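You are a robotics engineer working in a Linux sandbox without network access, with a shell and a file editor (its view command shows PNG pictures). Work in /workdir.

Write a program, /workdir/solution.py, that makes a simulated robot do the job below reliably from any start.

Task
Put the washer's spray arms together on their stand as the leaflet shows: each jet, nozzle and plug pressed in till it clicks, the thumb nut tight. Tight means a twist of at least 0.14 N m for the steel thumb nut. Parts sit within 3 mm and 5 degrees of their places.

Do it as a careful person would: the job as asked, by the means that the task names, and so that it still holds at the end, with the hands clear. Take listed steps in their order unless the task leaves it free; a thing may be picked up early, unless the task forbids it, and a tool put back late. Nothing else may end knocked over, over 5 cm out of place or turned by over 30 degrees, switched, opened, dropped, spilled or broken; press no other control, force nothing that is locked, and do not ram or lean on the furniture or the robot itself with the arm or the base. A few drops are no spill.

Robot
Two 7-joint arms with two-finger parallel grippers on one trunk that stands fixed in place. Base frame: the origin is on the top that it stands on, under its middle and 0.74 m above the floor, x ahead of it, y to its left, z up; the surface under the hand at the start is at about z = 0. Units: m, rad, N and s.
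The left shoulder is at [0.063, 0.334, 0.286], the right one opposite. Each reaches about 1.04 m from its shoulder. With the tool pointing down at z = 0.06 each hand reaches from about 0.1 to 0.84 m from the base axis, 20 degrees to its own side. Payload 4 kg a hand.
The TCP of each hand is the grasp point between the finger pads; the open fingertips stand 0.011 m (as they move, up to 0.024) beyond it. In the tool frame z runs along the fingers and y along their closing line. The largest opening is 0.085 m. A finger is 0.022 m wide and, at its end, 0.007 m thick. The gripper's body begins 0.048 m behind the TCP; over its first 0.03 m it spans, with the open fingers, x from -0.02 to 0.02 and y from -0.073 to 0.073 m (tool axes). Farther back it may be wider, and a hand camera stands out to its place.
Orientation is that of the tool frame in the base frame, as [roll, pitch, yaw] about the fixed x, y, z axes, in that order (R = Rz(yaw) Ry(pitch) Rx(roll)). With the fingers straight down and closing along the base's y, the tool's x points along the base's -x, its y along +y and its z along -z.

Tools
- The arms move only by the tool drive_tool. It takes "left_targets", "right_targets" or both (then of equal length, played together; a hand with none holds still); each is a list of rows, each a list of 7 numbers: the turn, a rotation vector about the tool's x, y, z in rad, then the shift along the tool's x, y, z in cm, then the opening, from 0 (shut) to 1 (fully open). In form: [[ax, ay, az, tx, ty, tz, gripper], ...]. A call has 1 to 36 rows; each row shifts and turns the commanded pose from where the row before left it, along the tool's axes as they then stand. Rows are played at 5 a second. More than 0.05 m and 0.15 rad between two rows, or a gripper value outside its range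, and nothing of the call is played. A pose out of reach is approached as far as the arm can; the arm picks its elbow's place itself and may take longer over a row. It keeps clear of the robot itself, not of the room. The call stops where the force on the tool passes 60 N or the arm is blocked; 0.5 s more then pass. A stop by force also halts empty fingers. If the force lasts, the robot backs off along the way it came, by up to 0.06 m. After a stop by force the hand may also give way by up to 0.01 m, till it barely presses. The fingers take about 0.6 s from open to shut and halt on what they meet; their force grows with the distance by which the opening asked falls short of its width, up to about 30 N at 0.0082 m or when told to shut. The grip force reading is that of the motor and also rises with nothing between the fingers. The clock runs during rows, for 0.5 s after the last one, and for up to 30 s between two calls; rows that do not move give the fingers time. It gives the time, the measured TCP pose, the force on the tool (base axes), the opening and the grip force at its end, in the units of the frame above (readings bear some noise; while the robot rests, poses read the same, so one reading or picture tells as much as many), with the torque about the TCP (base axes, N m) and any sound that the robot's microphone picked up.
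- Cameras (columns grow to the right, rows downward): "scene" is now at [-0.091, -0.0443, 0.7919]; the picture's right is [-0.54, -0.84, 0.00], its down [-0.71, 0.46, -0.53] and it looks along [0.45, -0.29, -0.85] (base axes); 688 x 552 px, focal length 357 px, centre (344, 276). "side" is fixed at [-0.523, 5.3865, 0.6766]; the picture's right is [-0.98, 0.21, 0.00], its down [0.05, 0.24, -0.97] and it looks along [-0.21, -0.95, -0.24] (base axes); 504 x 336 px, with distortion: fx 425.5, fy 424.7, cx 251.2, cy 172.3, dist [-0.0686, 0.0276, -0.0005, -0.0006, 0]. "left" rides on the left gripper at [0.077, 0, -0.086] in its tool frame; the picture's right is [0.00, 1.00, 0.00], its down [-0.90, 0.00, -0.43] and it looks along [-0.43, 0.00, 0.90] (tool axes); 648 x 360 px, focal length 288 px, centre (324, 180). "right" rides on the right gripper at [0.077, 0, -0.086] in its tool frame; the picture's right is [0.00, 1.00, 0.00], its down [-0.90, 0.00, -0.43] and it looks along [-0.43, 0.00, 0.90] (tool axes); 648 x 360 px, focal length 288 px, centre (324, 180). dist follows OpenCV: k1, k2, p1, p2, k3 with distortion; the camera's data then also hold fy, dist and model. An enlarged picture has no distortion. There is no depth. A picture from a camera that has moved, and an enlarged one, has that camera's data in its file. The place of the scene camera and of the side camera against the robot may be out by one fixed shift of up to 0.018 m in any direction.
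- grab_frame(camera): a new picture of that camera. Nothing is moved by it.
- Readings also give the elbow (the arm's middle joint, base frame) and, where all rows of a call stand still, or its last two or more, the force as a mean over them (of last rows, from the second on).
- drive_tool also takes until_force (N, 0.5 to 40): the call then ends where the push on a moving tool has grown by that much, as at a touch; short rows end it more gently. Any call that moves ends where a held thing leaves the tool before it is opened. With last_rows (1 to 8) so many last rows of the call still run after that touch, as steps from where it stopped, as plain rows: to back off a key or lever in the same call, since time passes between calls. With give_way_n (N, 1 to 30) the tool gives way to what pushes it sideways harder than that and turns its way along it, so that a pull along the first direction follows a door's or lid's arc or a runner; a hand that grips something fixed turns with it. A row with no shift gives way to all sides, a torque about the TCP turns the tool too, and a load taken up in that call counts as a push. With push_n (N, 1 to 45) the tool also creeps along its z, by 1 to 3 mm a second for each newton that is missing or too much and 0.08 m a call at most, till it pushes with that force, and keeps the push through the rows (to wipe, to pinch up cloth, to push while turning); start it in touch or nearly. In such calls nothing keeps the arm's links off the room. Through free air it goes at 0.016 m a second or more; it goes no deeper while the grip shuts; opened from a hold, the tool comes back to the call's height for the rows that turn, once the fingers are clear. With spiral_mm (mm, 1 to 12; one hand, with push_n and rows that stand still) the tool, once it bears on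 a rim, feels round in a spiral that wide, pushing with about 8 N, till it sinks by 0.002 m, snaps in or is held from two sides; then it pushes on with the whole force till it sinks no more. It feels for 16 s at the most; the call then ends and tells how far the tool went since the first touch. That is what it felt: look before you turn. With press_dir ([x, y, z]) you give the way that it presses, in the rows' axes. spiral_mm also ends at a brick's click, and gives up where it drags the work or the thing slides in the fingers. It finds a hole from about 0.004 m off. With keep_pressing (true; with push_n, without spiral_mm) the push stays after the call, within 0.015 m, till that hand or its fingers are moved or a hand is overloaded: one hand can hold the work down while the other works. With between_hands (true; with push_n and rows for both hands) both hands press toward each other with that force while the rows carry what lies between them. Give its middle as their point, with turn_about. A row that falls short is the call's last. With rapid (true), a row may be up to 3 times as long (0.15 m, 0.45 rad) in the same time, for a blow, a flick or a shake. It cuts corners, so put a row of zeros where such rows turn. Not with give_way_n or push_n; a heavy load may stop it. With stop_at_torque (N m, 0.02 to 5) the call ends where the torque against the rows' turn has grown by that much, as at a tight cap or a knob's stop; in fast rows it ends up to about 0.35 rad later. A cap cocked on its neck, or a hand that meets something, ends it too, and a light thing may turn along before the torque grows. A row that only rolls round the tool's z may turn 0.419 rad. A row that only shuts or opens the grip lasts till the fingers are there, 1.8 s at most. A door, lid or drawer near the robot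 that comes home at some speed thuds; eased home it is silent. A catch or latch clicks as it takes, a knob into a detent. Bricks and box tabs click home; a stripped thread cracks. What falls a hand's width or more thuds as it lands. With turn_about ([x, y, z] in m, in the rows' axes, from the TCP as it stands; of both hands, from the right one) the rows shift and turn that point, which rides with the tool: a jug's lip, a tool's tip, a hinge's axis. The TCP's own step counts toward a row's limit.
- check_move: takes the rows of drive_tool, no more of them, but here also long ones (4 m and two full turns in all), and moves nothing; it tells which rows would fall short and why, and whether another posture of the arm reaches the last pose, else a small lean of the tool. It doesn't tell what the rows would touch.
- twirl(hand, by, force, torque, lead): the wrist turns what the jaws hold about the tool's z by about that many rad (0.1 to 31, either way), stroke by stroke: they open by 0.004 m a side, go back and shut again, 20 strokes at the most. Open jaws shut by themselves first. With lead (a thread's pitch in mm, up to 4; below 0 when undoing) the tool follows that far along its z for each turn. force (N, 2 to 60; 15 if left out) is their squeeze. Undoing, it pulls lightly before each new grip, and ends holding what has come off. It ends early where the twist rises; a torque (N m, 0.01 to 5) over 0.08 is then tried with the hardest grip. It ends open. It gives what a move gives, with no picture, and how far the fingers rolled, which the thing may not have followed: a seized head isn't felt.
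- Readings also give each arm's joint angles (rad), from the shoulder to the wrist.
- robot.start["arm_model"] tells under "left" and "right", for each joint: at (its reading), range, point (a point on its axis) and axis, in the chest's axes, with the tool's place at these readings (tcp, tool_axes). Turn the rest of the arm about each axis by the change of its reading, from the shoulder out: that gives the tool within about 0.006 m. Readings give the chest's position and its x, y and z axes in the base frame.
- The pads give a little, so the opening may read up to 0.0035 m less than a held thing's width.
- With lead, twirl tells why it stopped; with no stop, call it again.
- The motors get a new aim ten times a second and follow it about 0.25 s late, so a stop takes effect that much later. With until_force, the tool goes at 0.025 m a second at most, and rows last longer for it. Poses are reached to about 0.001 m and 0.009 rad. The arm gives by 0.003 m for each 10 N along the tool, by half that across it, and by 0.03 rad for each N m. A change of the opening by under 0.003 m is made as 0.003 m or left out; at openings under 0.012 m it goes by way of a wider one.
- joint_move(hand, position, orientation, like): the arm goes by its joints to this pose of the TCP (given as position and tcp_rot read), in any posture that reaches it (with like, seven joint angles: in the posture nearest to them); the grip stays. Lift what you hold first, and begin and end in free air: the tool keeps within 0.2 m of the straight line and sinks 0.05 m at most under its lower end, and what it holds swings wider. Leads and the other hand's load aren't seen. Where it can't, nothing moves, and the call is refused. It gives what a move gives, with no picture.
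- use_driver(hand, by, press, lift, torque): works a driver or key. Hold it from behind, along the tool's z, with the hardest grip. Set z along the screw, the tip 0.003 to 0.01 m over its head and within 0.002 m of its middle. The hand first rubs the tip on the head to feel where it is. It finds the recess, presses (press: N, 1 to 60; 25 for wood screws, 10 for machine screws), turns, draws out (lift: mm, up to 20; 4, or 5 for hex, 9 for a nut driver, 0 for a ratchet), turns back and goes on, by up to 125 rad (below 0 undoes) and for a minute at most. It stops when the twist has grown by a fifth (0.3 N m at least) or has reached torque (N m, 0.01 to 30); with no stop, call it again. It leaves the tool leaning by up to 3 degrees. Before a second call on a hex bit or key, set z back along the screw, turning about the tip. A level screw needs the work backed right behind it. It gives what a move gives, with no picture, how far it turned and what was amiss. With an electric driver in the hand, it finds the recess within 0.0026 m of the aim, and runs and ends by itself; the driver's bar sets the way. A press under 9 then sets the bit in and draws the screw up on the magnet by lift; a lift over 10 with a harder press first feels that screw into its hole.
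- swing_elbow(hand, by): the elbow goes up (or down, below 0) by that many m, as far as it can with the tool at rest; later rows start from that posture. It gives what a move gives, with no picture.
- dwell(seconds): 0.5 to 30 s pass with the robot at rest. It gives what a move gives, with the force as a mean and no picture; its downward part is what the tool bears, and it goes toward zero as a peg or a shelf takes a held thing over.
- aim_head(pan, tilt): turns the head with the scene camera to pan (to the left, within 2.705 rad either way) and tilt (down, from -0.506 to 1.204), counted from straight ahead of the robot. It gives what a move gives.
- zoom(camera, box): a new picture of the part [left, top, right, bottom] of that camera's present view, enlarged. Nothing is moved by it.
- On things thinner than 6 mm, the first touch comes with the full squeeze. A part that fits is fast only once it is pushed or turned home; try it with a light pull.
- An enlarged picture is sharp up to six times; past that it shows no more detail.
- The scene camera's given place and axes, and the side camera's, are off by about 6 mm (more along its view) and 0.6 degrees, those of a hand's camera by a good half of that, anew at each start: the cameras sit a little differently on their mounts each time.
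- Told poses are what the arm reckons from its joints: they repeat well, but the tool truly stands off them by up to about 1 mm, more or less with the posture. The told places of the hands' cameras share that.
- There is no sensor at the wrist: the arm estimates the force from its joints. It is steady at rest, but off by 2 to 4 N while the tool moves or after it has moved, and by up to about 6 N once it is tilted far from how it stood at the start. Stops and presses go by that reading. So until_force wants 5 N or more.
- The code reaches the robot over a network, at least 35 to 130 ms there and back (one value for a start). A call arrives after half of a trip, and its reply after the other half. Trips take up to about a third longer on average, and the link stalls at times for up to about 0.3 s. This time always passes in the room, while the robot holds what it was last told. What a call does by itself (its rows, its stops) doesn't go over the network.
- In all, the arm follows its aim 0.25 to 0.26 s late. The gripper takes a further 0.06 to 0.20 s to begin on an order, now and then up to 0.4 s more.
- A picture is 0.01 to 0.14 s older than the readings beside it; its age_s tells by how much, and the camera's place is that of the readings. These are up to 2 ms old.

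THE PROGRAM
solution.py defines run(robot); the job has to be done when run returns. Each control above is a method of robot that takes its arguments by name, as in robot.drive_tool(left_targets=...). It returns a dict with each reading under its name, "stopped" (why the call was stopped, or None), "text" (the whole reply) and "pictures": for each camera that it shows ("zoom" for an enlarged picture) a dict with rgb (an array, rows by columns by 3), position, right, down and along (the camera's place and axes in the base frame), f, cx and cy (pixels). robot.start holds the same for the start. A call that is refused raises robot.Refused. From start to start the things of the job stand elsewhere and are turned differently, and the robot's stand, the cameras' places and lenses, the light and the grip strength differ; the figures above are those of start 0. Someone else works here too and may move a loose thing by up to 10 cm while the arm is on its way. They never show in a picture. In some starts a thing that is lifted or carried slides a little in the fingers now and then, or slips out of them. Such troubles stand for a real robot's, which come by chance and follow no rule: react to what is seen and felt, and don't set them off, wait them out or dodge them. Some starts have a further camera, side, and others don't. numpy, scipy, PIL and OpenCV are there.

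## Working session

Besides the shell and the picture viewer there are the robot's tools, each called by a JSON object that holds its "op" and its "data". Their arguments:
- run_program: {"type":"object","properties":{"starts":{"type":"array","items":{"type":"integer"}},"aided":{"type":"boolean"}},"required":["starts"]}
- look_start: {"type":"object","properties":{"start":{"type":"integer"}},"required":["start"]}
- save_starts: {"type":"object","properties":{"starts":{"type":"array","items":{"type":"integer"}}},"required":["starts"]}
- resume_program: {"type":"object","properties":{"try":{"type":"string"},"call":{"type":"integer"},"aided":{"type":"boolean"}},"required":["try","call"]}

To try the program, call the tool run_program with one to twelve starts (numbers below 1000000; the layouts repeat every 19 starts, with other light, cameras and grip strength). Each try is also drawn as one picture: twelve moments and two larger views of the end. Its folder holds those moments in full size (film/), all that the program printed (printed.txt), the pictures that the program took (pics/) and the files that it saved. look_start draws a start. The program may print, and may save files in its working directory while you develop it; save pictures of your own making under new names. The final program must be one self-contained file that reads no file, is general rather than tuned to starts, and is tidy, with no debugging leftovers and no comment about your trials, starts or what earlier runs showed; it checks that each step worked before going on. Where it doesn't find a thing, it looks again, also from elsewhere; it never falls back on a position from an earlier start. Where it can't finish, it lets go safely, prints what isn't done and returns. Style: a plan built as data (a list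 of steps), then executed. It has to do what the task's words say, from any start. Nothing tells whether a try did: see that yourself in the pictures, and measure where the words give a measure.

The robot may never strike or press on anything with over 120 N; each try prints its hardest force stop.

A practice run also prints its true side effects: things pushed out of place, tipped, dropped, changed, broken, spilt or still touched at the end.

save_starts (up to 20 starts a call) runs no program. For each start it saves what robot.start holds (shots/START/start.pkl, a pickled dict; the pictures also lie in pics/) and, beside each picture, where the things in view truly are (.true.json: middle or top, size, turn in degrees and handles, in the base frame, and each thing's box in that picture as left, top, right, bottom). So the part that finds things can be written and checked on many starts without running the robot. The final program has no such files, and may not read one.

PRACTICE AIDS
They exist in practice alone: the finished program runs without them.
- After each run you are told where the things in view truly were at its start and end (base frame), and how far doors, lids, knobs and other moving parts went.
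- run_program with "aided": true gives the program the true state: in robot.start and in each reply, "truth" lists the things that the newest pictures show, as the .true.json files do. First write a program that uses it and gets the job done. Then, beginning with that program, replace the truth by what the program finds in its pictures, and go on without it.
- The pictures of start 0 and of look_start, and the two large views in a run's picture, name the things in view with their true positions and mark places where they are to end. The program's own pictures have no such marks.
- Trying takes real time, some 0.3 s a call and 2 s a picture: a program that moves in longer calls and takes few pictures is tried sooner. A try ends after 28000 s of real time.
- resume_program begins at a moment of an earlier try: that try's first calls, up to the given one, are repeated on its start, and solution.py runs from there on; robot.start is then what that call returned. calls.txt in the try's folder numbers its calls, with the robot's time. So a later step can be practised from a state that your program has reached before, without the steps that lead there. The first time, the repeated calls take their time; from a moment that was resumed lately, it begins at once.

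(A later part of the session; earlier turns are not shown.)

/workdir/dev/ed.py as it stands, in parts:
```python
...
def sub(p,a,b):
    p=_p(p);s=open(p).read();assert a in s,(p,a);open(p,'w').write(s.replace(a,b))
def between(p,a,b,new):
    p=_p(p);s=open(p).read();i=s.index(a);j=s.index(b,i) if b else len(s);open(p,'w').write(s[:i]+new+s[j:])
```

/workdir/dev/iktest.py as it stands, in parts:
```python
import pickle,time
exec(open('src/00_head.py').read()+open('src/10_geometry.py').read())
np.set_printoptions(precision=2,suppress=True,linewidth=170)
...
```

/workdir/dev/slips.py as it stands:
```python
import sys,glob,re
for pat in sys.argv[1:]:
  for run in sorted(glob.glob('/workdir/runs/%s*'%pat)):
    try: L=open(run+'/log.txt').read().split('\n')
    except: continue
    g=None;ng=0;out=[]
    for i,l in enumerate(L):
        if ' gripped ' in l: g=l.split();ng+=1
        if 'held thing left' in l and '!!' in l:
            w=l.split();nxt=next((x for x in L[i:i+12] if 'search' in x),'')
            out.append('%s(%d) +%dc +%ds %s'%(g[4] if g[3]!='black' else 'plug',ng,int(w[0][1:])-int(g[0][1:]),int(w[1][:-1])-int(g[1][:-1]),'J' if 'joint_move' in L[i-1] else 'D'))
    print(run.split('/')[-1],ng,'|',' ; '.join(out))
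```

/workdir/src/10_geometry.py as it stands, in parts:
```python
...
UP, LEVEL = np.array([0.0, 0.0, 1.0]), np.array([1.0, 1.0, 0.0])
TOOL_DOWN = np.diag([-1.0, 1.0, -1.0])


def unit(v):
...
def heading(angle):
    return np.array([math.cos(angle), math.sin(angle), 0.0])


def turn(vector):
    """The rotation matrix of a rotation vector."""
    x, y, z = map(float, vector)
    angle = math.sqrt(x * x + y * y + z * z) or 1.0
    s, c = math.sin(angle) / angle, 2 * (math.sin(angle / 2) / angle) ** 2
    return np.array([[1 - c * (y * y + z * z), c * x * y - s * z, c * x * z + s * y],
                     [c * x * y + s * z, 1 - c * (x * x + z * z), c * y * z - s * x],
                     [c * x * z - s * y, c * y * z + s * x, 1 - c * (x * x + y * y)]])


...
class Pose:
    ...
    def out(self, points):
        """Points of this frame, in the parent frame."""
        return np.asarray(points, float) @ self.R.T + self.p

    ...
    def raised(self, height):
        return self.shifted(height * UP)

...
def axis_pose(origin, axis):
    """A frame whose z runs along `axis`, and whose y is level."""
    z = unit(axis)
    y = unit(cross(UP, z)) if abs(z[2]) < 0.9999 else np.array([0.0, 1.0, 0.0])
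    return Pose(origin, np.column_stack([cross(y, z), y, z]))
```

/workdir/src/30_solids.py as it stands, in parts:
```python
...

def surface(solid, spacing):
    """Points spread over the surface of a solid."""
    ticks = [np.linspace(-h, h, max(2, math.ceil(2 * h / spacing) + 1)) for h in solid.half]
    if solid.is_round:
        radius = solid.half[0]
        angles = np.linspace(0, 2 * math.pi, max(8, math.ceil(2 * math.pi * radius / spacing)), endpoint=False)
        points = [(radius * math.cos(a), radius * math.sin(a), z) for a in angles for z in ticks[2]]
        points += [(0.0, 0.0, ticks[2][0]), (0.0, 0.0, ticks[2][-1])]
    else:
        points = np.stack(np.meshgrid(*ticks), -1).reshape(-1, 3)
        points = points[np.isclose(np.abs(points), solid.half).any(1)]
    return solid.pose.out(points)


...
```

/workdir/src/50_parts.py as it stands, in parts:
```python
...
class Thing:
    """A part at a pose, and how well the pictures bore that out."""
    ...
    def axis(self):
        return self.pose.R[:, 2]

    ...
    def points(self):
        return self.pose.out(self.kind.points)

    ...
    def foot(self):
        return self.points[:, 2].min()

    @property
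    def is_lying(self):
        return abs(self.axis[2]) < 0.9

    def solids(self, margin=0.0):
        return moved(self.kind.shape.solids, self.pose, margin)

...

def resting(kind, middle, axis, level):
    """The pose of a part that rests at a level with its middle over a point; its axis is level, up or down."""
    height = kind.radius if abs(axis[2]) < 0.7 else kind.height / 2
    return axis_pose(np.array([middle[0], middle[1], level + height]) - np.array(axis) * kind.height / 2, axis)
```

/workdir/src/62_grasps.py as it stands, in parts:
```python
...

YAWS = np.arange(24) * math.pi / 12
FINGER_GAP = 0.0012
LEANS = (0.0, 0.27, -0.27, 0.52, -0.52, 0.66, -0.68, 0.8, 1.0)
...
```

```bash
cd /workdir && cat src/60_arm*; cat dev/hooks.py
```

```text
# ---------------------------------------------------------------- one arm

FRAME = np.array([648.0, 360.0])
FOCAL_LENGTH = 288.0


class Setback(Exception):
    """A step did not work this time."""


class Refusal(Setback):
    """The robot did not take a call."""


class Arm:
    """One arm with its hand and camera: plans its ways, drives it and keeps its readings."""

    post = None  # the pose in which the arm holds the work down for the other one

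    def __init__(self, robot, side, readings):
        self.robot, self.side, self.readings = robot, side, readings
        chest = Pose(readings["chest position"], np.transpose(readings["chest axes"]))
        self.chain = Chain(readings["arm_model"][side], chest)
        self.foot = drum(Pose((*self.chain.points[0][:2], 0.0)), 0.052, 0.0, self.chain.shoulder[2] + 0.06, 0.006)
        self.mount, self.is_calibrated = CAMERA_MOUNT, False
        self.aim, self.drift = self.measured(), np.zeros(3)
        self.grip = self.opening = self.width
        self.held = None
        self.clicks = 0
        self.bench = self.other = self.home = None
        self.note_camera(readings["pictures"].get(side))

    # readings

    def reading(self, name):
        return self.readings[f"{self.side}_{name}"]

    def measured(self):
        return Pose(self.reading("position"), Rotation.from_euler("xyz", self.reading("tcp_rot")).as_matrix())

    @property
    def pose(self):
        """Where the tool is, in the frame in which the pictures are measured."""
        return self.aim.shifted(self.drift)

    @property
    def joints(self):
        return np.array(self.reading("joint angles"))

    @property
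    def width(self):
        return self.reading("gripper_width")

    @property
    def force(self):
        return np.array(self.reading("force"))

    def call(self, control, **arguments):
        try:
            reply = getattr(self.robot, control)(**arguments)
        except self.robot.Refused as refusal:
            raise Refusal(f"{control} was refused: {refusal}") from refusal
        self.readings.update((key, value) for key, value in reply.items() if key != "pictures")
        self.clicks += bool(re.search("heard:.*(snap|click)", reply["text"]))
        return reply

    # pictures

    def note_camera(self, picture):
        """The tool's pose as a picture's camera tells it, which is steadier than the tool's own reading."""
        if picture is None:
            return None
        tool = told_pose(picture) * CAMERA_MOUNT.inverse()
        if np.linalg.norm(tool.p - self.aim.p) < 0.005:
            self.drift = tool.p - self.aim.p
        return tool

    def picture(self, box):
        return self.call("zoom", camera=self.side, box=[float(edge) for edge in box])["pictures"]["zoom"]

    def calibrate(self):
        """Find the camera's true place on the hand from the finger pads, wide open and half open."""
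        pictures = []
        for opening, box in ((WIDEST, (130, 190, 518, 360)), (0.04, (216, 185, 432, 305))):
            self.set_grip(opening)
            pictures.append((self.picture(box), self.width))
        mount, support = camera_mount(pictures)
        if support > 0.75:
            self.mount, self.is_calibrated = mount, True

    def screen(self):
        """What the robot and its load hide from this hand's camera."""
        hand = finger_solids(self.width) + palm_solids(self.width) + (self.held.solids() if self.held else [])
        return Solids(moved(hand, self.pose) + self.link_solids() + [self.foot, self.other.foot] + self.other.body())

    def look(self, box):
        picture = self.picture(box)
        return View(picture, self.note_camera(picture) * self.mount, self.screen())

    def frame_pixels(self, pose, points):
        """Where points show in the camera's whole picture with the tool at a pose."""
        local = (pose * self.mount).into(points)
        return FRAME / 2 + FOCAL_LENGTH * local[:, :2] / np.maximum(local[:, 2:], 1e-3)

    def look_at(self, points, border):
        """An enlarged view of the points and of a border round them."""
        points = np.reshape(points, (-1, 3))
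        around = (points[:, None] + border * np.vstack([self.pose.R.T, -self.pose.R.T])).reshape(-1, 3)
        pixels = np.clip(self.frame_pixels(self.pose, around), 0.0, FRAME)
        size = FRAME * np.clip((np.ptp(pixels, axis=0) / FRAME).max(), 1 / 6, 1.0)
        corner = np.clip((pixels.min(0) + pixels.max(0) - size) / 2, 0.0, FRAME - size)
        return self.look((*corner, *(corner + size)))

    # room

    def link_solids(self, pose=None):
        """The arm's links as they stand, or as they would with the tool at a pose."""
        links = self.chain.links(self.joints if pose is None else self.chain.posture(pose))[1]
        return [rod(a - 0.03 * unit(b - a), b + 0.03 * unit(b - a), radius) for a, b, radius in links]

    def body(self, pose=None, opening=None):
        """The hand and the links as they stand, or as they would at a pose and an opening."""
        opening = self.width if opening is None else opening
        hand = finger_solids(opening) + palm_solids(opening) + wrist_solids()
        return moved(hand, pose or self.pose) + self.link_solids(pose)

    def resting_body(self):
        """The hand and the links as they stand while the other arm works."""
        return self.body(self.post or self.home)

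    def obstacles(self, other_body, extra=()):
        """What the hand, and what the arm's links, have to keep off."""
        shared = self.bench.solids() + list(extra) + [self.other.foot] + moved(other_body, Pose(), 0.015)
        return Solids(shared + [self.foot]), Solids(shared)

    def router(self, extra=()):
        return Router(self.chain, self.opening, self.held, *self.obstacles(self.other.body(), extra))

    def ease(self, pose, solids):
        """How far the joints are from their ends at a pose, in rad; below zero where the arm cannot take it."""
        joints = self.chain.posture(pose)
        slack = self.chain.slack(joints)
        if slack > 0 and solids.clearance(*link_balls(self.chain.links(joints)[1])) < 0.012:
            return -1.0
        return slack

    # motion

    def rows(self, poses):
        rows, last = [], self.pose
        for pose in poses:
            step = last.inverse() * pose
            rows.append([float(x) for x in (*turn_of(step.R), *(100 * step.p), min(1.0, self.grip / WIDEST))])
            last = pose
        return rows

    def drive(self, poses, **options):
        """Play poses as rows. Tells why the arm stopped short, or None."""
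        for first in range(0, len(poses), 36):
            some = poses[first:first + 36]
            reply = self.call("drive_tool", **{f"{self.side}_targets": self.rows(some)}, **options)
            self.aim = some[-1].shifted(-self.drift)
            stopped = reply["stopped"] or ("out of reach" if "out of reach" in reply["text"] else None)
            if stopped:
                self.resume()
                return stopped
        return None

    def resume(self):
        """Take up the tool's pose after a call that ended somewhere else than its rows."""
        measured = self.measured()
        self.aim = Pose(measured.p, measured.R if self.aim.apart(measured)[1] > 0.012 else self.aim.R)

    def move(self, poses):
        stopped = self.drive(poses)
        if stopped:
            raise Setback(f"the {self.side} arm was stopped: {stopped}")

    def slide(self, goal, step=0.045):
        self.move(straight(self.pose, goal, step))

    def feel(self, goal, force, step=0.004):
        """Go straight to a goal, or as far as to a touch. Tells how far short of the goal the tool is."""
        self.drive(straight(self.pose, goal, step), until_force=force)
        return float(np.linalg.norm(self.measured().p + self.drift - goal.p))

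    def bear_down(self, point, course, steering):
        """Push a point of the tool down step by step, and yield how far it has sunk and the force that it meets.
        `course` tells from the way gone under load, and from the load, how far aside the point is to be; what the arm
        yields sideways is made up for, and `steering` is the share of a miss that each step corrects."""
        start, origin, rest = self.pose, self.measured().out(point), self.force[2]
        give, trim = self.chain.give(self.joints, point)[:, 2], np.zeros(3)
        down = touch = 0.0
        while down < 0.06:
            gone, load = self.measured().out(point) - origin, max(self.force[2] - rest, 0.0)
            yield -gone[2], load
            touch = gone[2] if load < 2 else touch
            aside = course(touch - gone[2], load)
            trim = np.clip(trim + steering * (aside - gone) * (load > 2), -0.003, 0.003)
            down += 0.001 + 1.5 * give[2] * (load > 1.5)
            self.slide(start.shifted((aside + trim - give * load) * LEVEL - down * UP))

    @contextlib.contextmanager
    def under_load(self):
        """While the arm yields to a load, take the tool to be where it is measured, not where it is told to be."""
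        aim, drift = self.aim, self.drift
        self.aim = Pose(self.measured().p, aim.R)
        try:
            yield
        finally:
            self.aim, self.drift = aim, drift

        self.grip = opening
        self.move([self.pose])
        self.opening = max(self.width, opening)

    def lift(self, way):
        """Lift a part that has just been taken; where something overhangs it, draw it out first."""
        router, start = self.router(), self.pose.raised(0.002)

        def gaps(pose):
            return router.for_hand.distances(pose.out(self.held.points)).min(0)

        def is_free(out, margin):
            poses = straight(start, out, 0.006) + straight(out, out.shifted(2 * way), 0.006)
            least = np.minimum(gaps(start) - 0.001, margin)
            return (all(router.gap(pose) > -0.001 and np.all(gaps(pose) > least) for pose in poses)
                    and self.ease(out, router.for_links) > 0.03)

        outs = [start.shifted(length * heading(angle)) for length in (0.015, 0.03, 0.05) for angle in YAWS[::2]]
        out = next((out for margin in (0.004, -0.001) for out in [start] + outs if is_free(out, margin)), start)
        if out is not start:
            self.move([start] + straight(start, out, 0.008))
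        self.slide(self.pose.shifted(way), 0.015)

    def swing(self, way):
        """Go by the joints from stop to stop, in shorter legs where one is refused. Tells whether the tool arrived."""
        stops = way[::-1]
        while stops:
            pose, joints = stops.pop()
            aim = pose.shifted(-self.drift)
            try:
                reply = self.call("joint_move", hand=self.side, position=aim.p.tolist(), like=joints.tolist(),
                                  orientation=Rotation.from_matrix(aim.R).as_euler("xyz").tolist())
            except Refusal:
                if np.abs(joints - self.joints).max() < 0.6:
                    return False
                halfway = (joints + self.joints) / 2
                stops += [(pose, joints), (self.chain.forward(halfway)[0], halfway)]
                continue
            self.aim = aim
            if reply["stopped"]:
                self.resume()
                raise Setback(f"the {self.side} arm was stopped: {reply['stopped']}")
        return True

    def route(self, router, goal):
        """Go to a goal straight or by the joints. Tells whether there was a way."""
        if router.is_straight(self.joints, self.pose, goal):
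            self.slide(goal)
            return True
        start, ways = self.aim, itertools.islice(router.ways(self.joints, self.pose, goal), 4)
        return any(self.aim is start and self.swing(way) for way in ways)

    def travel(self, goal, opening=None, extra=()):
        """Go to a goal by a safe way, with the fingers at `opening`. False if there is no such way."""
        if opening is not None and self.opening > opening:
            self.set_grip(opening)
        router, steps_left = self.router(extra), 4
        while not self.route(router, goal):
            step = router.step_back(self.joints, self.pose) if steps_left else None
            if step is None:
                return False
            self.slide(step)
            steps_left -= 1
        if opening is not None and self.grip < opening:
            self.set_grip(opening)
        return True

    def can_slide(self, goal):
        reply = self.call("check_move", **{f"{self.side}_targets": self.rows(straight(self.pose, goal))})
        return "fall short" not in reply["text"]

    def take_bench(self, bench):
        """Note the bench, and choose a home: a high pose beside the work, as far out as the walls allow."""
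        self.bench, shoulder, furniture = bench, self.chain.shoulder, Solids(bench.furniture())
        for bearing in math.copysign(1, shoulder[1]) * np.linspace(1.3, -0.2, 7):
            self.home = Pose(shoulder + 0.29 * heading(bearing), tool_axes(bearing)).at_height(0.39)
            if hand_gap(self.home, WIDEST, furniture) > 0.025:
                break

    @property
    def is_parked(self):
        return self.post is not None or self.pose.is_near(self.home, 0.02, 0.2)

    def park(self):
        return self.is_parked or self.travel(self.home)

    def take_turn(self):
        """Have the other arm make room."""
        if not (self.other.park() or (self.park() and self.other.park())):
            raise Setback(f"the {self.other.side} arm finds no way out of the work")
# development hooks: log and state dumps
import pickle, time, io, builtins, traceback, os
np.set_printoptions(precision=1, suppress=True, linewidth=200)
STOP_AT = RESUME = ONLY = None
class _G: n = 0; log = None; robot = None; arms = []; truth = None; fitter = None; clock = 0; t0 = 0; cpu = 0; pic = -1
def LOG(*a):
    builtins.print('#%d %.0fs' % (_G.n, _G.clock), *a, file=_G.log); _G.log.flush()
def print(*a):
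    builtins.print('#%d' % _G.n, *a); LOG('!!', *a)
class _Proxy:
    def __init__(s, r): s.r = r; s.start = r.start; s.Refused = r.Refused
    def __getattr__(s, name):
        def f(**k):
            try: r = getattr(s.r, name)(**k)
            except s.Refused as e: LOG('REFUSED', name, e); raise
            _G.n += 1; _G.clock = r.get('clock', _G.clock)
            if r.get('truth') is not None and r.get('pictures'): _G.truth = r['truth']
            if name == 'zoom': _G.pic += 1
            ex = [l for l in r['text'].split('\n') if not any(l.startswith(p) for p in ('clock', 'left_', 'right_', 'chest', 'head', 'right joints', 'left joints'))]
            if name == 'check_move':
                if 'fall short' in r['text']: LOG('check', r['text'][:200])
            elif name != 'zoom' and (ex or name not in ('drive_tool', 'joint_move')): LOG('>>', name, {a: b for a, b in k.items() if 'targets' not in a}, ex)
            return r
        return f
class _P(pickle.Pickler):
    def persistent_id(s, o):
        if isinstance(o, Kind): return ('kind', o.name)
        if isinstance(o, type) and globals().get(o.__name__) is o and o.__name__ != 'Rotation': return ('cls', o.__name__)
        if isinstance(o, _Proxy) or isinstance(o, np.ndarray) and o.ndim == 3 and o.size > 100000: return ('none', 0)
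def dump(tag, **state):
    with open('states.pkl', 'ab') as f: _P(f).dump(dict(tag=tag, n=_G.n, pic=_G.pic, truth=_G.truth, **state))
def bare(view):
    v = copy.copy(view); v.fields = {}; v.rgb = v.smooth = v.log = None; return v
def true_of(kind, p):
    T = [t for t in _G.truth or [] if t['name'].split()[-1] == kind.name.split()[-1] and (kind.form != 'bar' or kind.name in t['name'])]
    if not T: return ''
    t = min(T, key=lambda t: np.linalg.norm(t['centre'] - p)); return 'true %s tilt %s yaw %s' % ((np.array(t['centre']) - p) * 1000, t['tilt'], t['yaw'])
def centre(kind, pose): return pose.out((0, 0, (kind.height + .006 * (kind is WASH_ARM) - kind.stem) / 2))
def wrap_(owner, name, after=None, before=None):
    old = owner[name] if isinstance(owner, dict) else getattr(owner, name)
    def new(*a, **k):
        if before: before(*a, **k)
        t = time.process_time(); r = old(*a, **k)
        if after: after(r, time.process_time() - t, *a, **k)
        return r
    if isinstance(owner, dict): owner[name] = new
    else: setattr(owner, name, new)
def pose_txt(p): y, l = yaw_and_lean(p); return '%s yaw %.0f lean %.0f' % (p.p * 1000, math.degrees(y), math.degrees(l))
def fit_txt(r): return 'sup %.2f seen %.2f size %.1f' % (r.support, r.seen, r.state[-1] * .7)
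def _hold(r, t, arm, view, *x):
    d = arm.held.pose.inverse() * r.pose; k = arm.held.kind
    LOG('  hold pic', _G.pic, fit_txt(r), 'moved', (r.pose.p - arm.held.pose.p) * 1000, np.degrees(turn_of(r.pose.R @ arm.held.pose.R.T)), true_of(k, centre(k, arm.pose * r.pose)))
    dump('hold', view=bare(view), arm=arm, result=r)
def _seat(r, t, bench, view, seat):
    LOG('  seat pic', _G.pic, fit_txt(r), 'shift', (r.pose.p - seat.pose.p) * 1000, 'yaw %.2f' % math.degrees(wrap(r.pose.yaw - seat.pose.yaw)))
    dump('seat', view=bare(view), bench=bench, seat=seat, result=r)
def _seated(r, t, bench, view, seat, most):
    LOG('  seated pic', _G.pic, fit_txt(r[0]), 'height %.1f' % (1000 * r[2]), 'tilt %.1f' % math.degrees(math.acos(min(1, r[0].pose.R[2, 2]))), true_of(seat.kind, centre(seat.kind, seat.pose)))
    dump('seated', view=bare(view), bench=bench, seat=seat, most=most, result=r)
wrap_(globals(), 'measure_hold', _hold); wrap_(globals(), 'measure_seat', _seat); wrap_(globals(), 'measure_seated', _seated)
wrap_(globals(), 'camera_mount', lambda r, t, p: LOG('mount', (r[0].p - CAMERA_MOUNT.p) * 1000, 'sup %.2f' % r[1]))
wrap_(Arm, 'look', lambda r, t, *a: setattr(r, 'pic', _G.pic))
def _take_in(s, focus=None): dump('survey', view=bare(s.view), bench=s.bench, focus=focus)
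def _took(r, t, s, focus=None):
    extra = ''
    if focus:
        c = [x for x in s.bench.of_kind(focus.kind) if np.linalg.norm(x.middle - focus.middle) < .03]
        extra = ['m%.2f %s %s' % (x.merit, (x.middle - focus.middle) * 1000, true_of(x.kind, centre(x.kind, x.pose))) for x in c]
    LOG('  survey pic', _G.pic, '%.1fs' % t, 'loose', len(s.bench.loose), 'boards', len(s.bench.boards), extra)
wrap_(Survey, 'take_in', _took, _take_in)
wrap_(Arm, 'travel', lambda r, t, a, goal, *x, **k: (t > 1.5 or not r or _G.far) and LOG(' travel', a.side, r, pose_txt(goal), '%.1fs' % t), lambda a, goal, *x, **k: setattr(_G, 'far', not a.pose.is_near(goal, .02, .2)))
wrap_(Arm, 'feel', lambda r, t, a, goal, *x: LOG(' feel short %.1f' % (1000 * r), 'F', a.force, 'w %.1f' % (1000 * a.width)))
_bd = Arm.bear_down
def _bear(a, point, course, steering):
    trace, p0 = [], a.measured().out(point)
    try:
        for sunk, load in _bd(a, point, course, steering):
            d = (a.measured().out(point) - p0) * 1000
            trace.append('%.1f:%.0f' % (1000 * sunk, load) + ('(%.1f,%.1f)' % tuple(d[:2]) if np.hypot(*d[:2]) > 1 else '')); yield sunk, load
    finally: LOG(' bear', a.side, ' '.join(trace[1:]))
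Arm.bear_down = _bear
def _sl(a, goal, step=0):
    import sys
    f = sys._getframe(2)
    if f.f_code.co_name == 'press' and 'felt' in f.f_locals: LOG(' felt %.1f' % (1000 * f.f_locals['felt']))
wrap_(Arm, 'slide', None, _sl)
wrap_(Fitter, 'grip', lambda r, t, f, m: LOG(' gripped', m.thing.kind.name, "%.2f" % yaw_and_lean(m.pose)[1], 'cost %.2f' % m.cost, 'w %.1f' % (1000 * m.arm.width)))
wrap_(Fitter, 'lay_down', lambda r, t, f, a, b: LOG(' laid down', f.bench.stand.into(f.bench.loose[-1].middle) * 1000))
wrap_(Planner, 'berths', lambda r, t, *a: LOG(' berths', len(r), '%.1fs' % t))
for _n in ('insert', 'thread'): wrap_(Fitter, _n, lambda r, t, *a: LOG(' lowered height', r and round(1000 * r, 1)))
wrap_(Fitter, 'sound', lambda r, t, f, a, s: LOG(' sound', r and a.pose.R[:, 1] @ (r.p - a.pose.p) * 1000, r and (r.p - a.pose.p) * 1000))
wrap_(Fitter, 'depth_in_hole', lambda r, t, f, a, s: LOG(' depth %.1f of %.1f' % (1000 * r, 1000 * s)))
wrap_(Fitter, 'twirl', lambda r, t, f, a, *x: LOG(' twirl', a.measured().p * 1000, a.joints, a.reading('elbow'), r['stopped']))
wrap_(Fitter, 'sweep', lambda r, t, f, m: LOG(' swept', m.thing.kind.name, m.way, pose_txt(m.pose)))
def _search(s, kind, count=1, near=None):
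    LOG(' search', kind.name, count, near)
    if time.time() - _G.t0 > LIMIT: raise SystemExit
    if near is None:
        _G.full += 1
        if _G.full > FULL_SEARCHES: raise SystemExit
_G.full = 0; FULL_SEARCHES = 1
wrap_(Scout, 'search', None, _search)
def _step(job, step):
    f = _G.fitter = job.fitter; LOG('STEP', step.what, step.arguments[0][1:4] if step.action is Job.fit else '', 'real %.0f cpu %.0f' % (time.time() - _G.t0, time.process_time()))
    if STOP_AT == -1 and step.action is Job.make_room: dump('step', fitter=f, seat=None); raise SystemExit
    if step.action is Job.fit:
        dump('step', fitter=f, seat=job.seats[step.arguments[0]])
        if STOP_AT is not None and len(f.bench.fitted) >= STOP_AT: raise SystemExit
    if time.time() - _G.t0 > LIMIT: raise SystemExit
LIMIT = 12000
wrap_(globals(), 'carry_out', None, _step)
wrap_(globals(), 'find_bench', lambda r, t, v: LOG('bench', r and (r.stand.p * 1000, r.leaflet.p * 1000), v.eye.p * 1000))
def _surveyed(r, t, s, wanted):
    b = s.bench; LOG('stand', b.stand.p * 1000, 'yaw %.2f' % math.degrees(b.stand.yaw), 'leaflet', b.leaflet.p * 1000)
    LOG('found', [(k.name.split()[-1], ['%.2f' % x.merit for x in b.of_kind(k)]) for k in KINDS]); dump('surveyed', scout=s)
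    print('counts', [len(b.of_kind(k)) for k in KINDS], len(b.boards))
wrap_(Scout, 'survey', _surveyed)
class _U(pickle.Unpickler):
    def persistent_load(s, k): return None if k[0] == 'none' else globals()[k[1]] if k[0] == 'cls' else next(x for x in KINDS if x.name == k[1])
def _resume(robot):
    import glob
    with open(glob.glob('/workdir/runs/%s*' % RESUME[0])[0] + '/states.pkl', 'rb') as f:
        while True:
            d = _U(f).load()
            if d['tag'] in ('step', 'surveyed') and d['n'] == RESUME[1]: break
    _G.pic = len(robot.start['pictures']) - 1 if 'zoom' in robot.start['pictures'] else -1
    _G.n = d['n']; old = d.get('fitter'); scout = old.scout if old else d['scout']
    for a in scout.arms: a.robot = robot
    job = Job.__new__(Job); job.robot, job.arms = robot, scout.arms
    job.scout = Scout(scout.bench, scout.arms); f = job.fitter = Fitter(scout.bench, scout.arms, job.scout)
    job.seats = {p: Thing(p.kind, f.bench.stand * flat_pose(p.x / 1000, p.y / 1000, p.yaw, p.z / 1000)) for p in LEAFLET_ORDER}
    job.scout.calibrate()
    for i, step in enumerate(s for s in PLAN if s.action is Job.fit):
        if (ONLY is None or i in ONLY) and not any(np.linalg.norm(job.seats[step.arguments[0]].pose.p - t.pose.p) < .001 for t in f.bench.fitted):
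            if not carry_out(job, step): break
    carry_out(job, LAST_STEP)
_run = run
def run(robot):
    _G.log = open('log.txt', 'w'); _G.t0 = time.time()
    _G.robot = _Proxy(robot)
    try: _resume(_G.robot) if RESUME else _run(_G.robot)
    except SystemExit: pass
    except Exception: LOG(traceback.format_exc()); raise
    finally: LOG('END real %.0f cpu %.0f' % (time.time() - _G.t0, time.process_time()))
```

```bash
cd /workdir && cat dev/env.py dev/build.sh dev/short.py dev/ed.py; cat dev/mock.py | head -150
```

```text
import glob,pickle,json,time,sys
from PIL import Image
for _f in sorted(glob.glob('/workdir/src/*.py')): exec(compile(open(_f).read(),_f,'exec'))
np.set_printoptions(precision=3,suppress=True,linewidth=170)
def start(s): return pickle.load(open(f'/workdir/shots/{s}/start.pkl','rb'))
def sheet(ims,cols,out='/workdir/pics/m.png'):
    h=max(i.shape[0] for i in ims);w=max(i.shape[1] for i in ims);W=np.zeros((h*((len(ims)+cols-1)//cols),w*cols,3),np.uint8)
    for k,i in enumerate(ims):
        if i.ndim==2:i=np.dstack([i]*3)
        W[k//cols*h:k//cols*h+i.shape[0],k%cols*w:k%cols*w+i.shape[1]]=np.clip(i,0,255)
    Image.fromarray(W).save(out)
def overlay(view,items,gain=1.5,up=1,crop=None):
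    im=cv2.resize(np.clip(view.rgb*gain,0,255).astype(np.uint8),None,fx=up,fy=up,interpolation=cv2.INTER_CUBIC);allp=[]
    for it in items:
        shape,pose=it[:2];_,px,n,w,_=visible_edges(shape,pose,view,it[2] if len(it)>2 else None);allp.append(px)
        for (u,v),ww in zip((px+.5)*up-.5,w): im[int(round(v)),int(round(u))]=(255,0,255) if ww>.6 else (0,255,255)
    if crop:
        px=np.vstack(allp)*up;c=(px.min(0)+px.max(0))/2;x0=int(np.clip(c[0]-crop[0]/2,0,im.shape[1]-crop[0]));y0=int(np.clip(c[1]-crop[1]/2,0,im.shape[0]-crop[1]));im=im[y0:y0+crop[1],x0:x0+crop[0]]
    return im
def residuals(shape,pose,view,screen=None,reach=3):
    pts,px,n,w,_=visible_edges(shape,pose,view,screen)
    if len(pts)<1: return pts,px,n,w,np.zeros(0),np.zeros(0)
    pl,st=edge_candidates(view,px,n,reach);m=st*np.exp(-.5*(pl/(.6*reach))**2);b=m.argmax(1);e=np.arange(len(b))
    return pts,px,n,w,pl[e,b],m[e,b]
def bundle(build,x0,sig,iters=(6,4,3,3,2,2),verbose=True,fsc=.5):
    """build(x)->[(shape,pose,view,screen)]; x: dict; sig: dict of prior sigmas. Point identity via nearest 3D match."""
    from scipy.spatial import cKDTree
    names=list(sig);x=dict(x0)
    for reach in iters:
        base=build(x);R=[residuals(*b,reach=reach) for b in base];J=[]
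        for k in names:
            h=sig[k]*0.01;x2=dict(x);x2[k]+=h;col=[]
            for b,r in zip(build(x2),R):
                if len(r[0])==0: continue
                p2=b[1].out(b[0].edges(b[1].into(b[2].eye.p))[0]);d,i=cKDTree(p2).query(r[0]);dv=((b[2].pixels(p2[i])-r[1])*r[2]).sum(1)/0.01
                dv[d>0.0003]=0;col.append(dv)
            J.append(np.concatenate(col))
        J=np.array(J).T;res=np.concatenate([r[4] for r in R]);w0=np.concatenate([r[3]*r[5] for r in R]);st=np.array([(x[k]-x0[k])/sig[k] for k in names]);d=np.zeros(len(names))
        for _ in range(5):
            w=w0/(1+((res-J@d)/max(fsc,reach*.25))**2)/.5**2*.3;H=J.T@(J*w[:,None])+np.eye(len(names));d=np.linalg.solve(H,J.T@(w*res)-st)
        for k,dd in zip(names,d): x[k]+=dd*sig[k]
    sd=np.sqrt(np.diag(np.linalg.inv(H)))
    if verbose: print(' '.join('%s=%.2f(%.2f)'%(k,x[k],s*sig[k]) for k,s in zip(names,sd) if k[0]!='_'),'| rms %.2f sup %.2f'%(np.sqrt(np.average((res-J@d)**2,weights=w)),w0.sum()/np.concatenate([r[3] for r in R]).sum()))
    return x
def P6(x,k): return Pose(np.array([x[k+c] for c in 'xyz'])/1000,turn(np.radians([x[k+c] for c in 'abc'])))
def add6(x,sig,k,sp,sr):
    for c in 'xyz': x[k+c]=0.;sig[k+c]=sp
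    for c in 'abc': x[k+c]=0.;sig[k+c]=sr
class _U(pickle.Unpickler):
    def persistent_load(s,k): return None if k[0]=='none' else globals()[k[1]] if k[0]=='cls' else next(x for x in KINDS if x.name==k[1])
def states(run,tags=None):
    run=glob.glob(f'/workdir/runs/{run}*')[0]
    with open(run+'/states.pkl','rb') as f:
        while True:
            try: d=_U(f).load()
            except EOFError: return
            if tags is None or d['tag'] in tags: d['run']=run;yield d
def view_of(d):
    v=d['view'];rgb=np.array(Image.open(zooms(d['run'])[getattr(v,'pic',d['pic'])]))
    return View(dict(rgb=rgb,f=v.f,cx=v.centre[0]+.5,cy=v.centre[1]+.5),v.eye,v.screen)
def zooms(run): return sorted(glob.glob(glob.glob(run if run[0]=='/' else f'/workdir/runs/{run}*')[0]+'/pics/*_zoom.png'),key=lambda f:int(f.split('/')[-1].split('_')[0]))
def mocked(name):
    with open('/tmp/mock/%s.pkl'%name,'rb') as f:
        while True:
            try: yield _U(f).load()
            except EOFError: return
def why(P,move):
    arm,(fh,fl)=move.arm,P.obstacles[move.arm]
    if arm.chain.slack(arm.chain.posture(move.pose))<.06: return 'reach'
    if arm.ease(move.pose,fl)<.06: return 'links'
    if hand_gap(move.pose,move.opening,fh)<.0003: return 'hand'
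    if arm.ease(move.hover,fl)<.06: return 'uplinks'
    if len(move.watch) and fh.hide(move.hover.out(arm.mount.p),move.watch).any(): return 'view'
    return 'ok' if P.strain(move) is not None else 'gap'
from collections import Counter
def ptxt(p): y,l=yaw_and_lean(p);return '%s yaw %.0f lean %.0f'%(np.round(p.p*1000),math.degrees(y),math.degrees(l))
def fit_of(s):
    sc=next(states('021_start0' if s==0 else '038_start%d'%s if s<7 else '039_start%d'%s,('surveyed',)))['scout'];f=Fitter(sc.bench,sc.arms,sc)
    for a in sc.arms: a.is_calibrated=True
    f.seats={p:Thing(p.kind,f.bench.stand*flat_pose(p.x/1000,p.y/1000,p.yaw,p.z/1000)) for p in LEAFLET_ORDER}
    return f
def show_holds(cases,cols=2,gain=1.3,refit=False):
    ims=[]
    for run,pics in cases:
        for d in states(run,('hold',)):
            if d['pic'] in pics:
                v=view_of(d);arm=d['arm'];r=measure_hold(arm,v) if refit else d['result']
                own=v.seen_from(arm.pose,Solids(finger_solids(arm.width)+palm_solids(arm.width)))
                im=overlay(own,[(arm.held.kind.shape,r.pose)],gain=gain)
                cv2.putText(im,'%s %d %.2f'%(run[4:],d['pic'],r.support),(5,20),0,.6,(0,255,0),1);ims.append(im)
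    sheet(ims,cols)
#!/bin/bash
cd /workdir; python3 - "$@" <<'P'
import glob,sys
parts=[open(f).read().strip('\n') for f in sorted(glob.glob('src/*.py'))+sys.argv[1:]]
open('solution.py','w').write(parts[0]+'\n\n'+'\n\n\n'.join(parts[1:])+'\n')
P
python3 -c "import ast;ast.parse(open('/workdir/solution.py').read())"
PLAN[:] = [s for s in PLAN if not (s.action is Job.fit and (s.arguments[0].kind in (BLUE_JET, ORANGE_JET, PLUG, BUSH, NUT) or abs(s.arguments[0].x) == 58)) and s.action is not Job.make_room]
import os
def _p(p): return p if os.path.exists(p) else '/workdir/src/%s.py'%p
def sub(p,a,b):
    p=_p(p);s=open(p).read();assert a in s,(p,a);open(p,'w').write(s.replace(a,b))
def between(p,a,b,new):
    p=_p(p);s=open(p).read();i=s.index(a);j=s.index(b,i) if b else len(s);open(p,'w').write(s[:i]+new+s[j:])
# kinematic mock: python3 dev/mock.py layout seed slip move
exec(open('/workdir/dev/env.py').read())
import builtins,traceback
RUNS={0:'036_start0',**{s:'038_start%d'%s for s in range(1,7)},**{s:'039_start%d'%s for s in range(7,19)}}
layout,seed,P_SLIP,P_MOVE=int(sys.argv[1]),int(sys.argv[2]),float(sys.argv[3]),float(sys.argv[4])
rng=np.random.default_rng(1000*layout+seed)
out=open('/tmp/mock/%d_%d.log'%(layout,seed),'w')
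class W: n=0;clock=0;truth=[];bad=[];moved=0;slips=0
def LOG(*a): builtins.print('#%d'%W.n,*a,file=out);out.flush()
def print(*a): LOG('!!',*a);W.bad.append(' '.join(map(str,a)))
def ptxt(p): y,l=yaw_and_lean(p);return '%s yaw %.0f lean %.0f'%(np.round(p.p*1000),math.degrees(y),math.degrees(l))
scout=next(states(RUNS[layout] if layout else '021_start0',('surveyed',)))['scout'];bench,arms=scout.bench,scout.arms
A={a.side:a for a in arms}
def settle(kind,p,lying=None,axis=None,spread=0.):
    for k in range(1000):
        q=np.array(p)+(spread+.0005*k)*rng.uniform(-1,1,3)*LEVEL;q[2]=.07
        if kind.form=='peg' or kind is SLEEVE and lying: t=Thing(kind,resting(kind,q,-UP if axis is None and kind.form=='peg' and rng.random()<.08 else heading(rng.uniform(0,7)) if axis is None else axis,0))
        else: t=Thing(kind,flat_pose(*q[:2],rng.uniform(0,7) if axis is None else math.atan2(axis[1],axis[0])))
        up=Thing(kind,t.pose.raised(.02));t=Thing(kind,t.pose.raised(bench.level_under(up) if kind.form!='bar' else 0))
        with_=bench.loose;bench.loose=W.truth;S=Solids([s._replace(margin=0.) for s in bench.solids()+[a.foot for a in arms]]);bench.loose=with_
        if S.clearance(t.points+.0008*UP)>0 and bench.holds(t.points).all(): return t
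    raise SystemExit('no place')
class Robot:
    class Refused(Exception): pass
    def reply(s,a,pose,joints=None,stopped=None):
        W.n+=1;joints=a.chain.posture(pose) if joints is None else joints
        r={'text':'','stopped':stopped,a.side+'_position':pose.p,a.side+'_tcp_rot':Rotation.from_matrix(pose.R).as_euler('xyz'),a.side+'_force':np.zeros(3)}
        if joints is not None: r[a.side+'_joint angles']=joints
        return r
    def slip(s,a,pose):
        if a.load and rng.random()<P_SLIP*(a.measured().apart(pose)[0]>.04):
            p=a.measured().p+rng.random()*(pose.p-a.measured().p);t=settle(a.held.kind,p,rng.random()<.5,(a.pose*a.held.pose).R[:,0] if a.held.kind.form=='bar' else None,.03)
            W.truth.append(t);a.load=None;W.slips+=1;LOG('slip',t.kind.name,bench.stand.into(t.middle));return Pose(p,a.measured().R)
    def drive_tool(s,**k):
        side='left' if 'left_targets' in k else 'right';a=A[side];pose=a.measured()
        for row in k[side+'_targets']: pose=pose*Pose(np.array(row[3:6])/100,turn(row[:3]))
        W.clock+=.2*len(k[side+'_targets'])+.6
        if row[6]==0 and a.pending: a.load,a.pending=a.pending,None
        r=s.reply(a,pose);r[side+'_gripper_width']=max(row[6]*WIDEST,a.load or 0)
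        if a.load and a.held is None and row[6]*WIDEST>a.load: a.load=None
        return r
    def joint_move(s,hand,position,orientation,like):
        a=A[hand];pose=Pose(position,Rotation.from_euler('xyz',orientation).as_matrix());W.clock+=np.abs(np.array(like)-a.joints).max()/.35+1
        slipped=s.slip(a,pose)
        if slipped: return s.reply(a,a.measured(),a.joints,'the held thing left the tool')
        return s.reply(a,pose,np.array(like))
    def check_move(s,**k): return {'text':''}
robot=Robot()
for a in arms: a.robot=robot;a.is_calibrated=True;a.load=a.pending=None;a.drift=np.zeros(3);a.aim=a.measured()
W.truth=[Thing(t.kind,t.pose) for t in bench.loose]
class MV: pass
def look(a,box): v=MV();v.arm,v.pose,v.box,v.screen=a,a.pose,box,a.screen();v.eye=a.pose*a.mount;W.n+=1;return v
Arm.look=look
def sees(v,t,others):
    px=v.arm.frame_pixels(v.pose,t.points);ok=(px>v.box[:2]).all(1)&(px<v.box[2:]).all(1)&(v.eye.into(t.points)[:,2]>0)
    if ok.mean()<.5: return 0
    S=Solids(v.screen.members+bench.furniture()+moved(STAND.solids[1:],bench.stand)+solids_of(bench.fitted)+solids_of(o for o in others if o is not t))
    return (ok&~S.hide(v.eye.p,t.points+.001*UP)).mean()
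def take_in(s,views,focus=None):
    for v in views:
        bench.loose=[t for t in bench.loose if t is not focus and sees(v,t,bench.loose)<(.6 if t.kind.form=='bar' else .85)]
        for t in W.truth:
            if sees(v,t,W.truth)>(.4 if t.kind.form=='bar' else .65):
                n=Thing(t.kind,t.pose.shifted(rng.normal(0,.0003,3)*LEVEL),rng.uniform(.7,.9));n.true=t;bench.note(n)
Scout.take_in=take_in
def nearest(thing): return min((t for t in W.truth if t.kind is thing.kind),key=lambda t:np.linalg.norm(t.middle-thing.middle),default=None)
def patch(owner,name):
    old=getattr(owner,name)
    def deco(f): setattr(owner,name,lambda *a,**k:f(old,*a,**k))
    return deco
@patch(Fitter,'approach')
def _(old,f,move,opening=None):
    if move.thing and not move.arm.held and not move.arm.pose.is_near(move.hover,.05,1) and rng.random()<P_MOVE:
        t=nearest(move.thing)
        if t and not getattr(t,'was_moved',0):
            W.truth.remove(t);n=settle(t.kind,t.middle+rng.uniform(.04,.1)*heading(rng.uniform(0,7)),t.is_lying,t.pose.R[:,0] if t.kind.form=='bar' else None);n.was_moved=1
            W.truth.append(n);W.moved+=1;LOG('moved',t.kind.name,bench.stand.into(n.middle))
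    return old(f,move,opening)
@patch(Arm,'travel')
def _(old,a,goal,*x):
    t=time.process_time();p=a.pose;r=old(a,goal,*x);t=time.process_time()-t
    if not r or t>3: LOG(' travel',a.side,r,ptxt(p),'->',ptxt(goal),a.held and a.held.kind.name,'%.1fs'%t)
    if not r: save('travel',arm=a,goal=goal,x=x)
    return r
@patch(Fitter,'grip')
def _(old,f,move):
    t=nearest(move.thing);a=move.arm
    if t and np.linalg.norm(t.middle-move.thing.middle)<.004: a.pending=move.grasp.width
    old(f,move);W.truth.remove(t);a.fresh=True
    LOG(' gripped',t.kind.name,a.side,'cost %.2f'%move.cost,ptxt(move.pose));return a
@patch(Fitter,'lay_down')
def _(old,f,a,b):
    old(f,a,b);t=bench.loose[-1];W.truth.append(Thing(t.kind,t.pose.shifted(rng.normal(0,.001,3)*LEVEL)));LOG(' laid',bench.stand.into(t.middle))
@patch(Fitter,'sweep')
def _(old,f,move):
    t=nearest(move.thing);old(f,move);W.truth.remove(t);W.truth.append(settle(t.kind,t.middle+move.way-.004*unit(move.way),t.is_lying,t.axis));LOG(' swept',move.way)
def sight(f,a,seat,screen=()):
    if a.fresh:
        a.fresh=False;k=seat.kind;s=.04 if k.form=='peg' else .008 if k.form=='washer' else .003;c=Pose(a.held.middle)
        a.held=Thing(k,(c*Pose(rng.normal(0,.0005,3)*(1,.3,1),turn(rng.normal(0,s,3)))*c.inverse())*a.held.pose)
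    return None,seat.pose.shifted(rng.normal(0,.0003,3))
Fitter.sight=sight
Fitter.insert=lambda f,a,move,seat:(a.slide(move.pose),.004)[1]
Arm.bear_down=lambda a,*x:iter([(.004,6.)])
@patch(Fitter,'hold_down')
def _(old,f,m):
    was=m.arm.other.post;t=time.process_time();r=old(f,m)
    if not was: LOG(' hold_down',r,m.arm.side,ptxt(m.pose),'helper',r and ptxt(m.arm.other.pose),'%.1fs'%(time.process_time()-t))
    if not r: W.bad.append('no helper')
    return r
Fitter.gauge=lambda f,a,seat:(seat.pose,seat.pose,0.)
def press(f,seat):
    def choose(): P=f.planner();return P.best(P.presses(f.placed,seat))
    f.reach(choose,'press');return True
Fitter.press=press
Fitter.tighten=lambda f,seat:bool(f.reach(lambda:f.planner().best(f.planner().turnings(seat)),'turn'))
@patch(Scout,'search')
def _(old,s,kind,count=1,near=None):
    n=W.n;old(s,kind,count,near);LOG(' search',kind.name,count,near,'->',len(bench.of_kind(kind)),W.n-n)
    if near is None: W.bad.append('full search '+kind.name)
class _P(pickle.Pickler):
    def persistent_id(s,o):
        if isinstance(o,Kind): return ('kind',o.name)
        if isinstance(o,(Robot,MV)): return ('none',0)
        if isinstance(o,type) and globals().get(o.__name__) is o and o.__name__!='Rotation': return ('cls',o.__name__)
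dumpf=open('/tmp/mock/%d_%d.pkl'%(layout,seed),'wb')
def save(tag,**k): _P(dumpf).dump(dict(tag=tag,n=W.n,fitter=job.fitter,seat=job.seat,truth=W.truth,**k));dumpf.flush()
job=Job.__new__(Job);job.robot,job.arms,job.scout,job.seat=robot,arms,scout,None;job.fitter=Fitter(bench,arms,scout)
job.seats={p:Thing(p.kind,bench.stand*flat_pose(p.x/1000,p.y/1000,p.yaw,p.z/1000)) for p in LEAFLET_ORDER}
result='OK'
try:
    for step in PLAN[2:]+[LAST_STEP]:
        LOG('STEP',step.what,step.arguments[0][1:4] if step.action is Job.fit else '','cpu %.0f'%time.process_time());n0=-1;ok=False
        for k in range(step.attempts):
            n0=W.n
            try: step.action(job,*step.arguments);ok=True;break
            except Setback as e:
                print(step.what+':',e);save('setback',what=str(e))
                if W.n==n0: break
        if not ok and step.is_needed: result='FAIL '+step.what;break
except Exception: result='CRASH';LOG(traceback.format_exc())
from collections import Counter
bad=Counter(b.split(': ',1)[-1] for b in W.bad if 'left the tool' not in b and 'slipped' not in b)
builtins.print(layout,seed,result,'calls',W.n,'clock %.0f cpu %.0f'%(W.clock,time.process_time()),'slips',W.slips,'moves',W.moved,dict(bad))
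```

```bash
cd /workdir && cp -r src backup/src_044pre && cat > /tmp/e1.py <<'E'
exec(open('/workdir/dev/ed.py').read())
sub('10_geometry', '''TOOL_DOWN = np.diag([-1.0, 1.0, -1.0])
''', '''TOOL_DOWN = np.diag([-1.0, 1.0, -1.0])
YAWS = np.arange(24) * math.pi / 12
''')
sub('62_grasps', '''YAWS = np.arange(24) * math.pi / 12
''', '')
sub('10_geometry', '''def turn(vector):''', '''def directions(elevation):
    """Directions all round, at an angle over the level."""
    yaws = YAWS if math.cos(elevation) > 0.01 else YAWS[:1]
    return [math.cos(elevation) * heading(yaw) + math.sin(elevation) * UP for yaw in yaws]


def turn(vector):''')
sub('30_solids', '''def surface(solid, spacing):''', '''def lowest(solid):
    """The height of a solid's lowest point."""
    x, y, z = np.abs(solid.pose.R[2]) * solid.half
    return solid.pose.p[2] - z - (math.hypot(x, y) if solid.is_round else x + y)


def surface(solid, spacing):''')
sub('50_parts', '''        return self.points[:, 2].min()

    @property
    def is_lying(self):
        return abs(self.axis[2]) < 0.9
''', '''        return min(map(lowest, self.solids()))

    @property
    def is_lying(self):
        return abs(self.axis[2]) < 0.9

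    @property
    def is_askew(self):
        """Whether it leans on something, or has come to rest in an odd way."""
        if self.kind.form == "bar":
            return self.pose.out((self.kind.half_length, 0.0, 0.0))[2] + self.pose.p[2] - self.foot > 0.003
        elevation = math.asin(np.clip(self.axis[2], -1.0, 1.0))
        return all(abs(elevation - usual) > 0.1 for usual in self.kind.postures)
''')
between('50_parts', 'def resting(', None, '''def resting(kind, middle, axis, level):
    """The pose of a part that rests at a level with its middle over a point."""
    pose = axis_pose(middle - axis * kind.height / 2, axis)
    return pose.raised(level - Thing(kind, pose).foot)
''')
E
python3 /tmp/e1.py; grep -n "resting(" -r src dev | cut -c1-160; python3 dev/slips.py 043 | head -30
```

```text
src/50_parts.py:160:def resting(kind, middle, axis, level):
src/72_planner.py:178:                lying = resting(kind, spots[index], heading(angle), 0.0)
src/54_detect.py:131:                poses = [resting(kind, point, axis, level) for axis in axes]
dev/mock.py:17:        if kind.form=='peg' or kind is SLEEVE and lying: t=Thing(kind,resting(kind,q,-UP if axis is None and kind.form=='peg' and rng.random()<.0
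dev/cover.py:13:        t=Thing(kind,resting(kind,q,heading(rng.uniform(0,7)),0) if lying else flat_pose(*q[:2]))
043_start19 28 | 
043_start20 0 | 
043_start21 13 | plug(13) +2c +7s J
043_start22 29 | jet(5) +2c +5s J
043_start23 30 | 
043_start24 28 | 
043_start25 24 | 
043_start26 27 | 
043_start27 1 | 
043_start28 28 | jet(5) +2c +12s J ; jet(9) +1c +2s J ; jet(12) +3c +12s J
043_start29 21 | 
043_start30 25 | 
```

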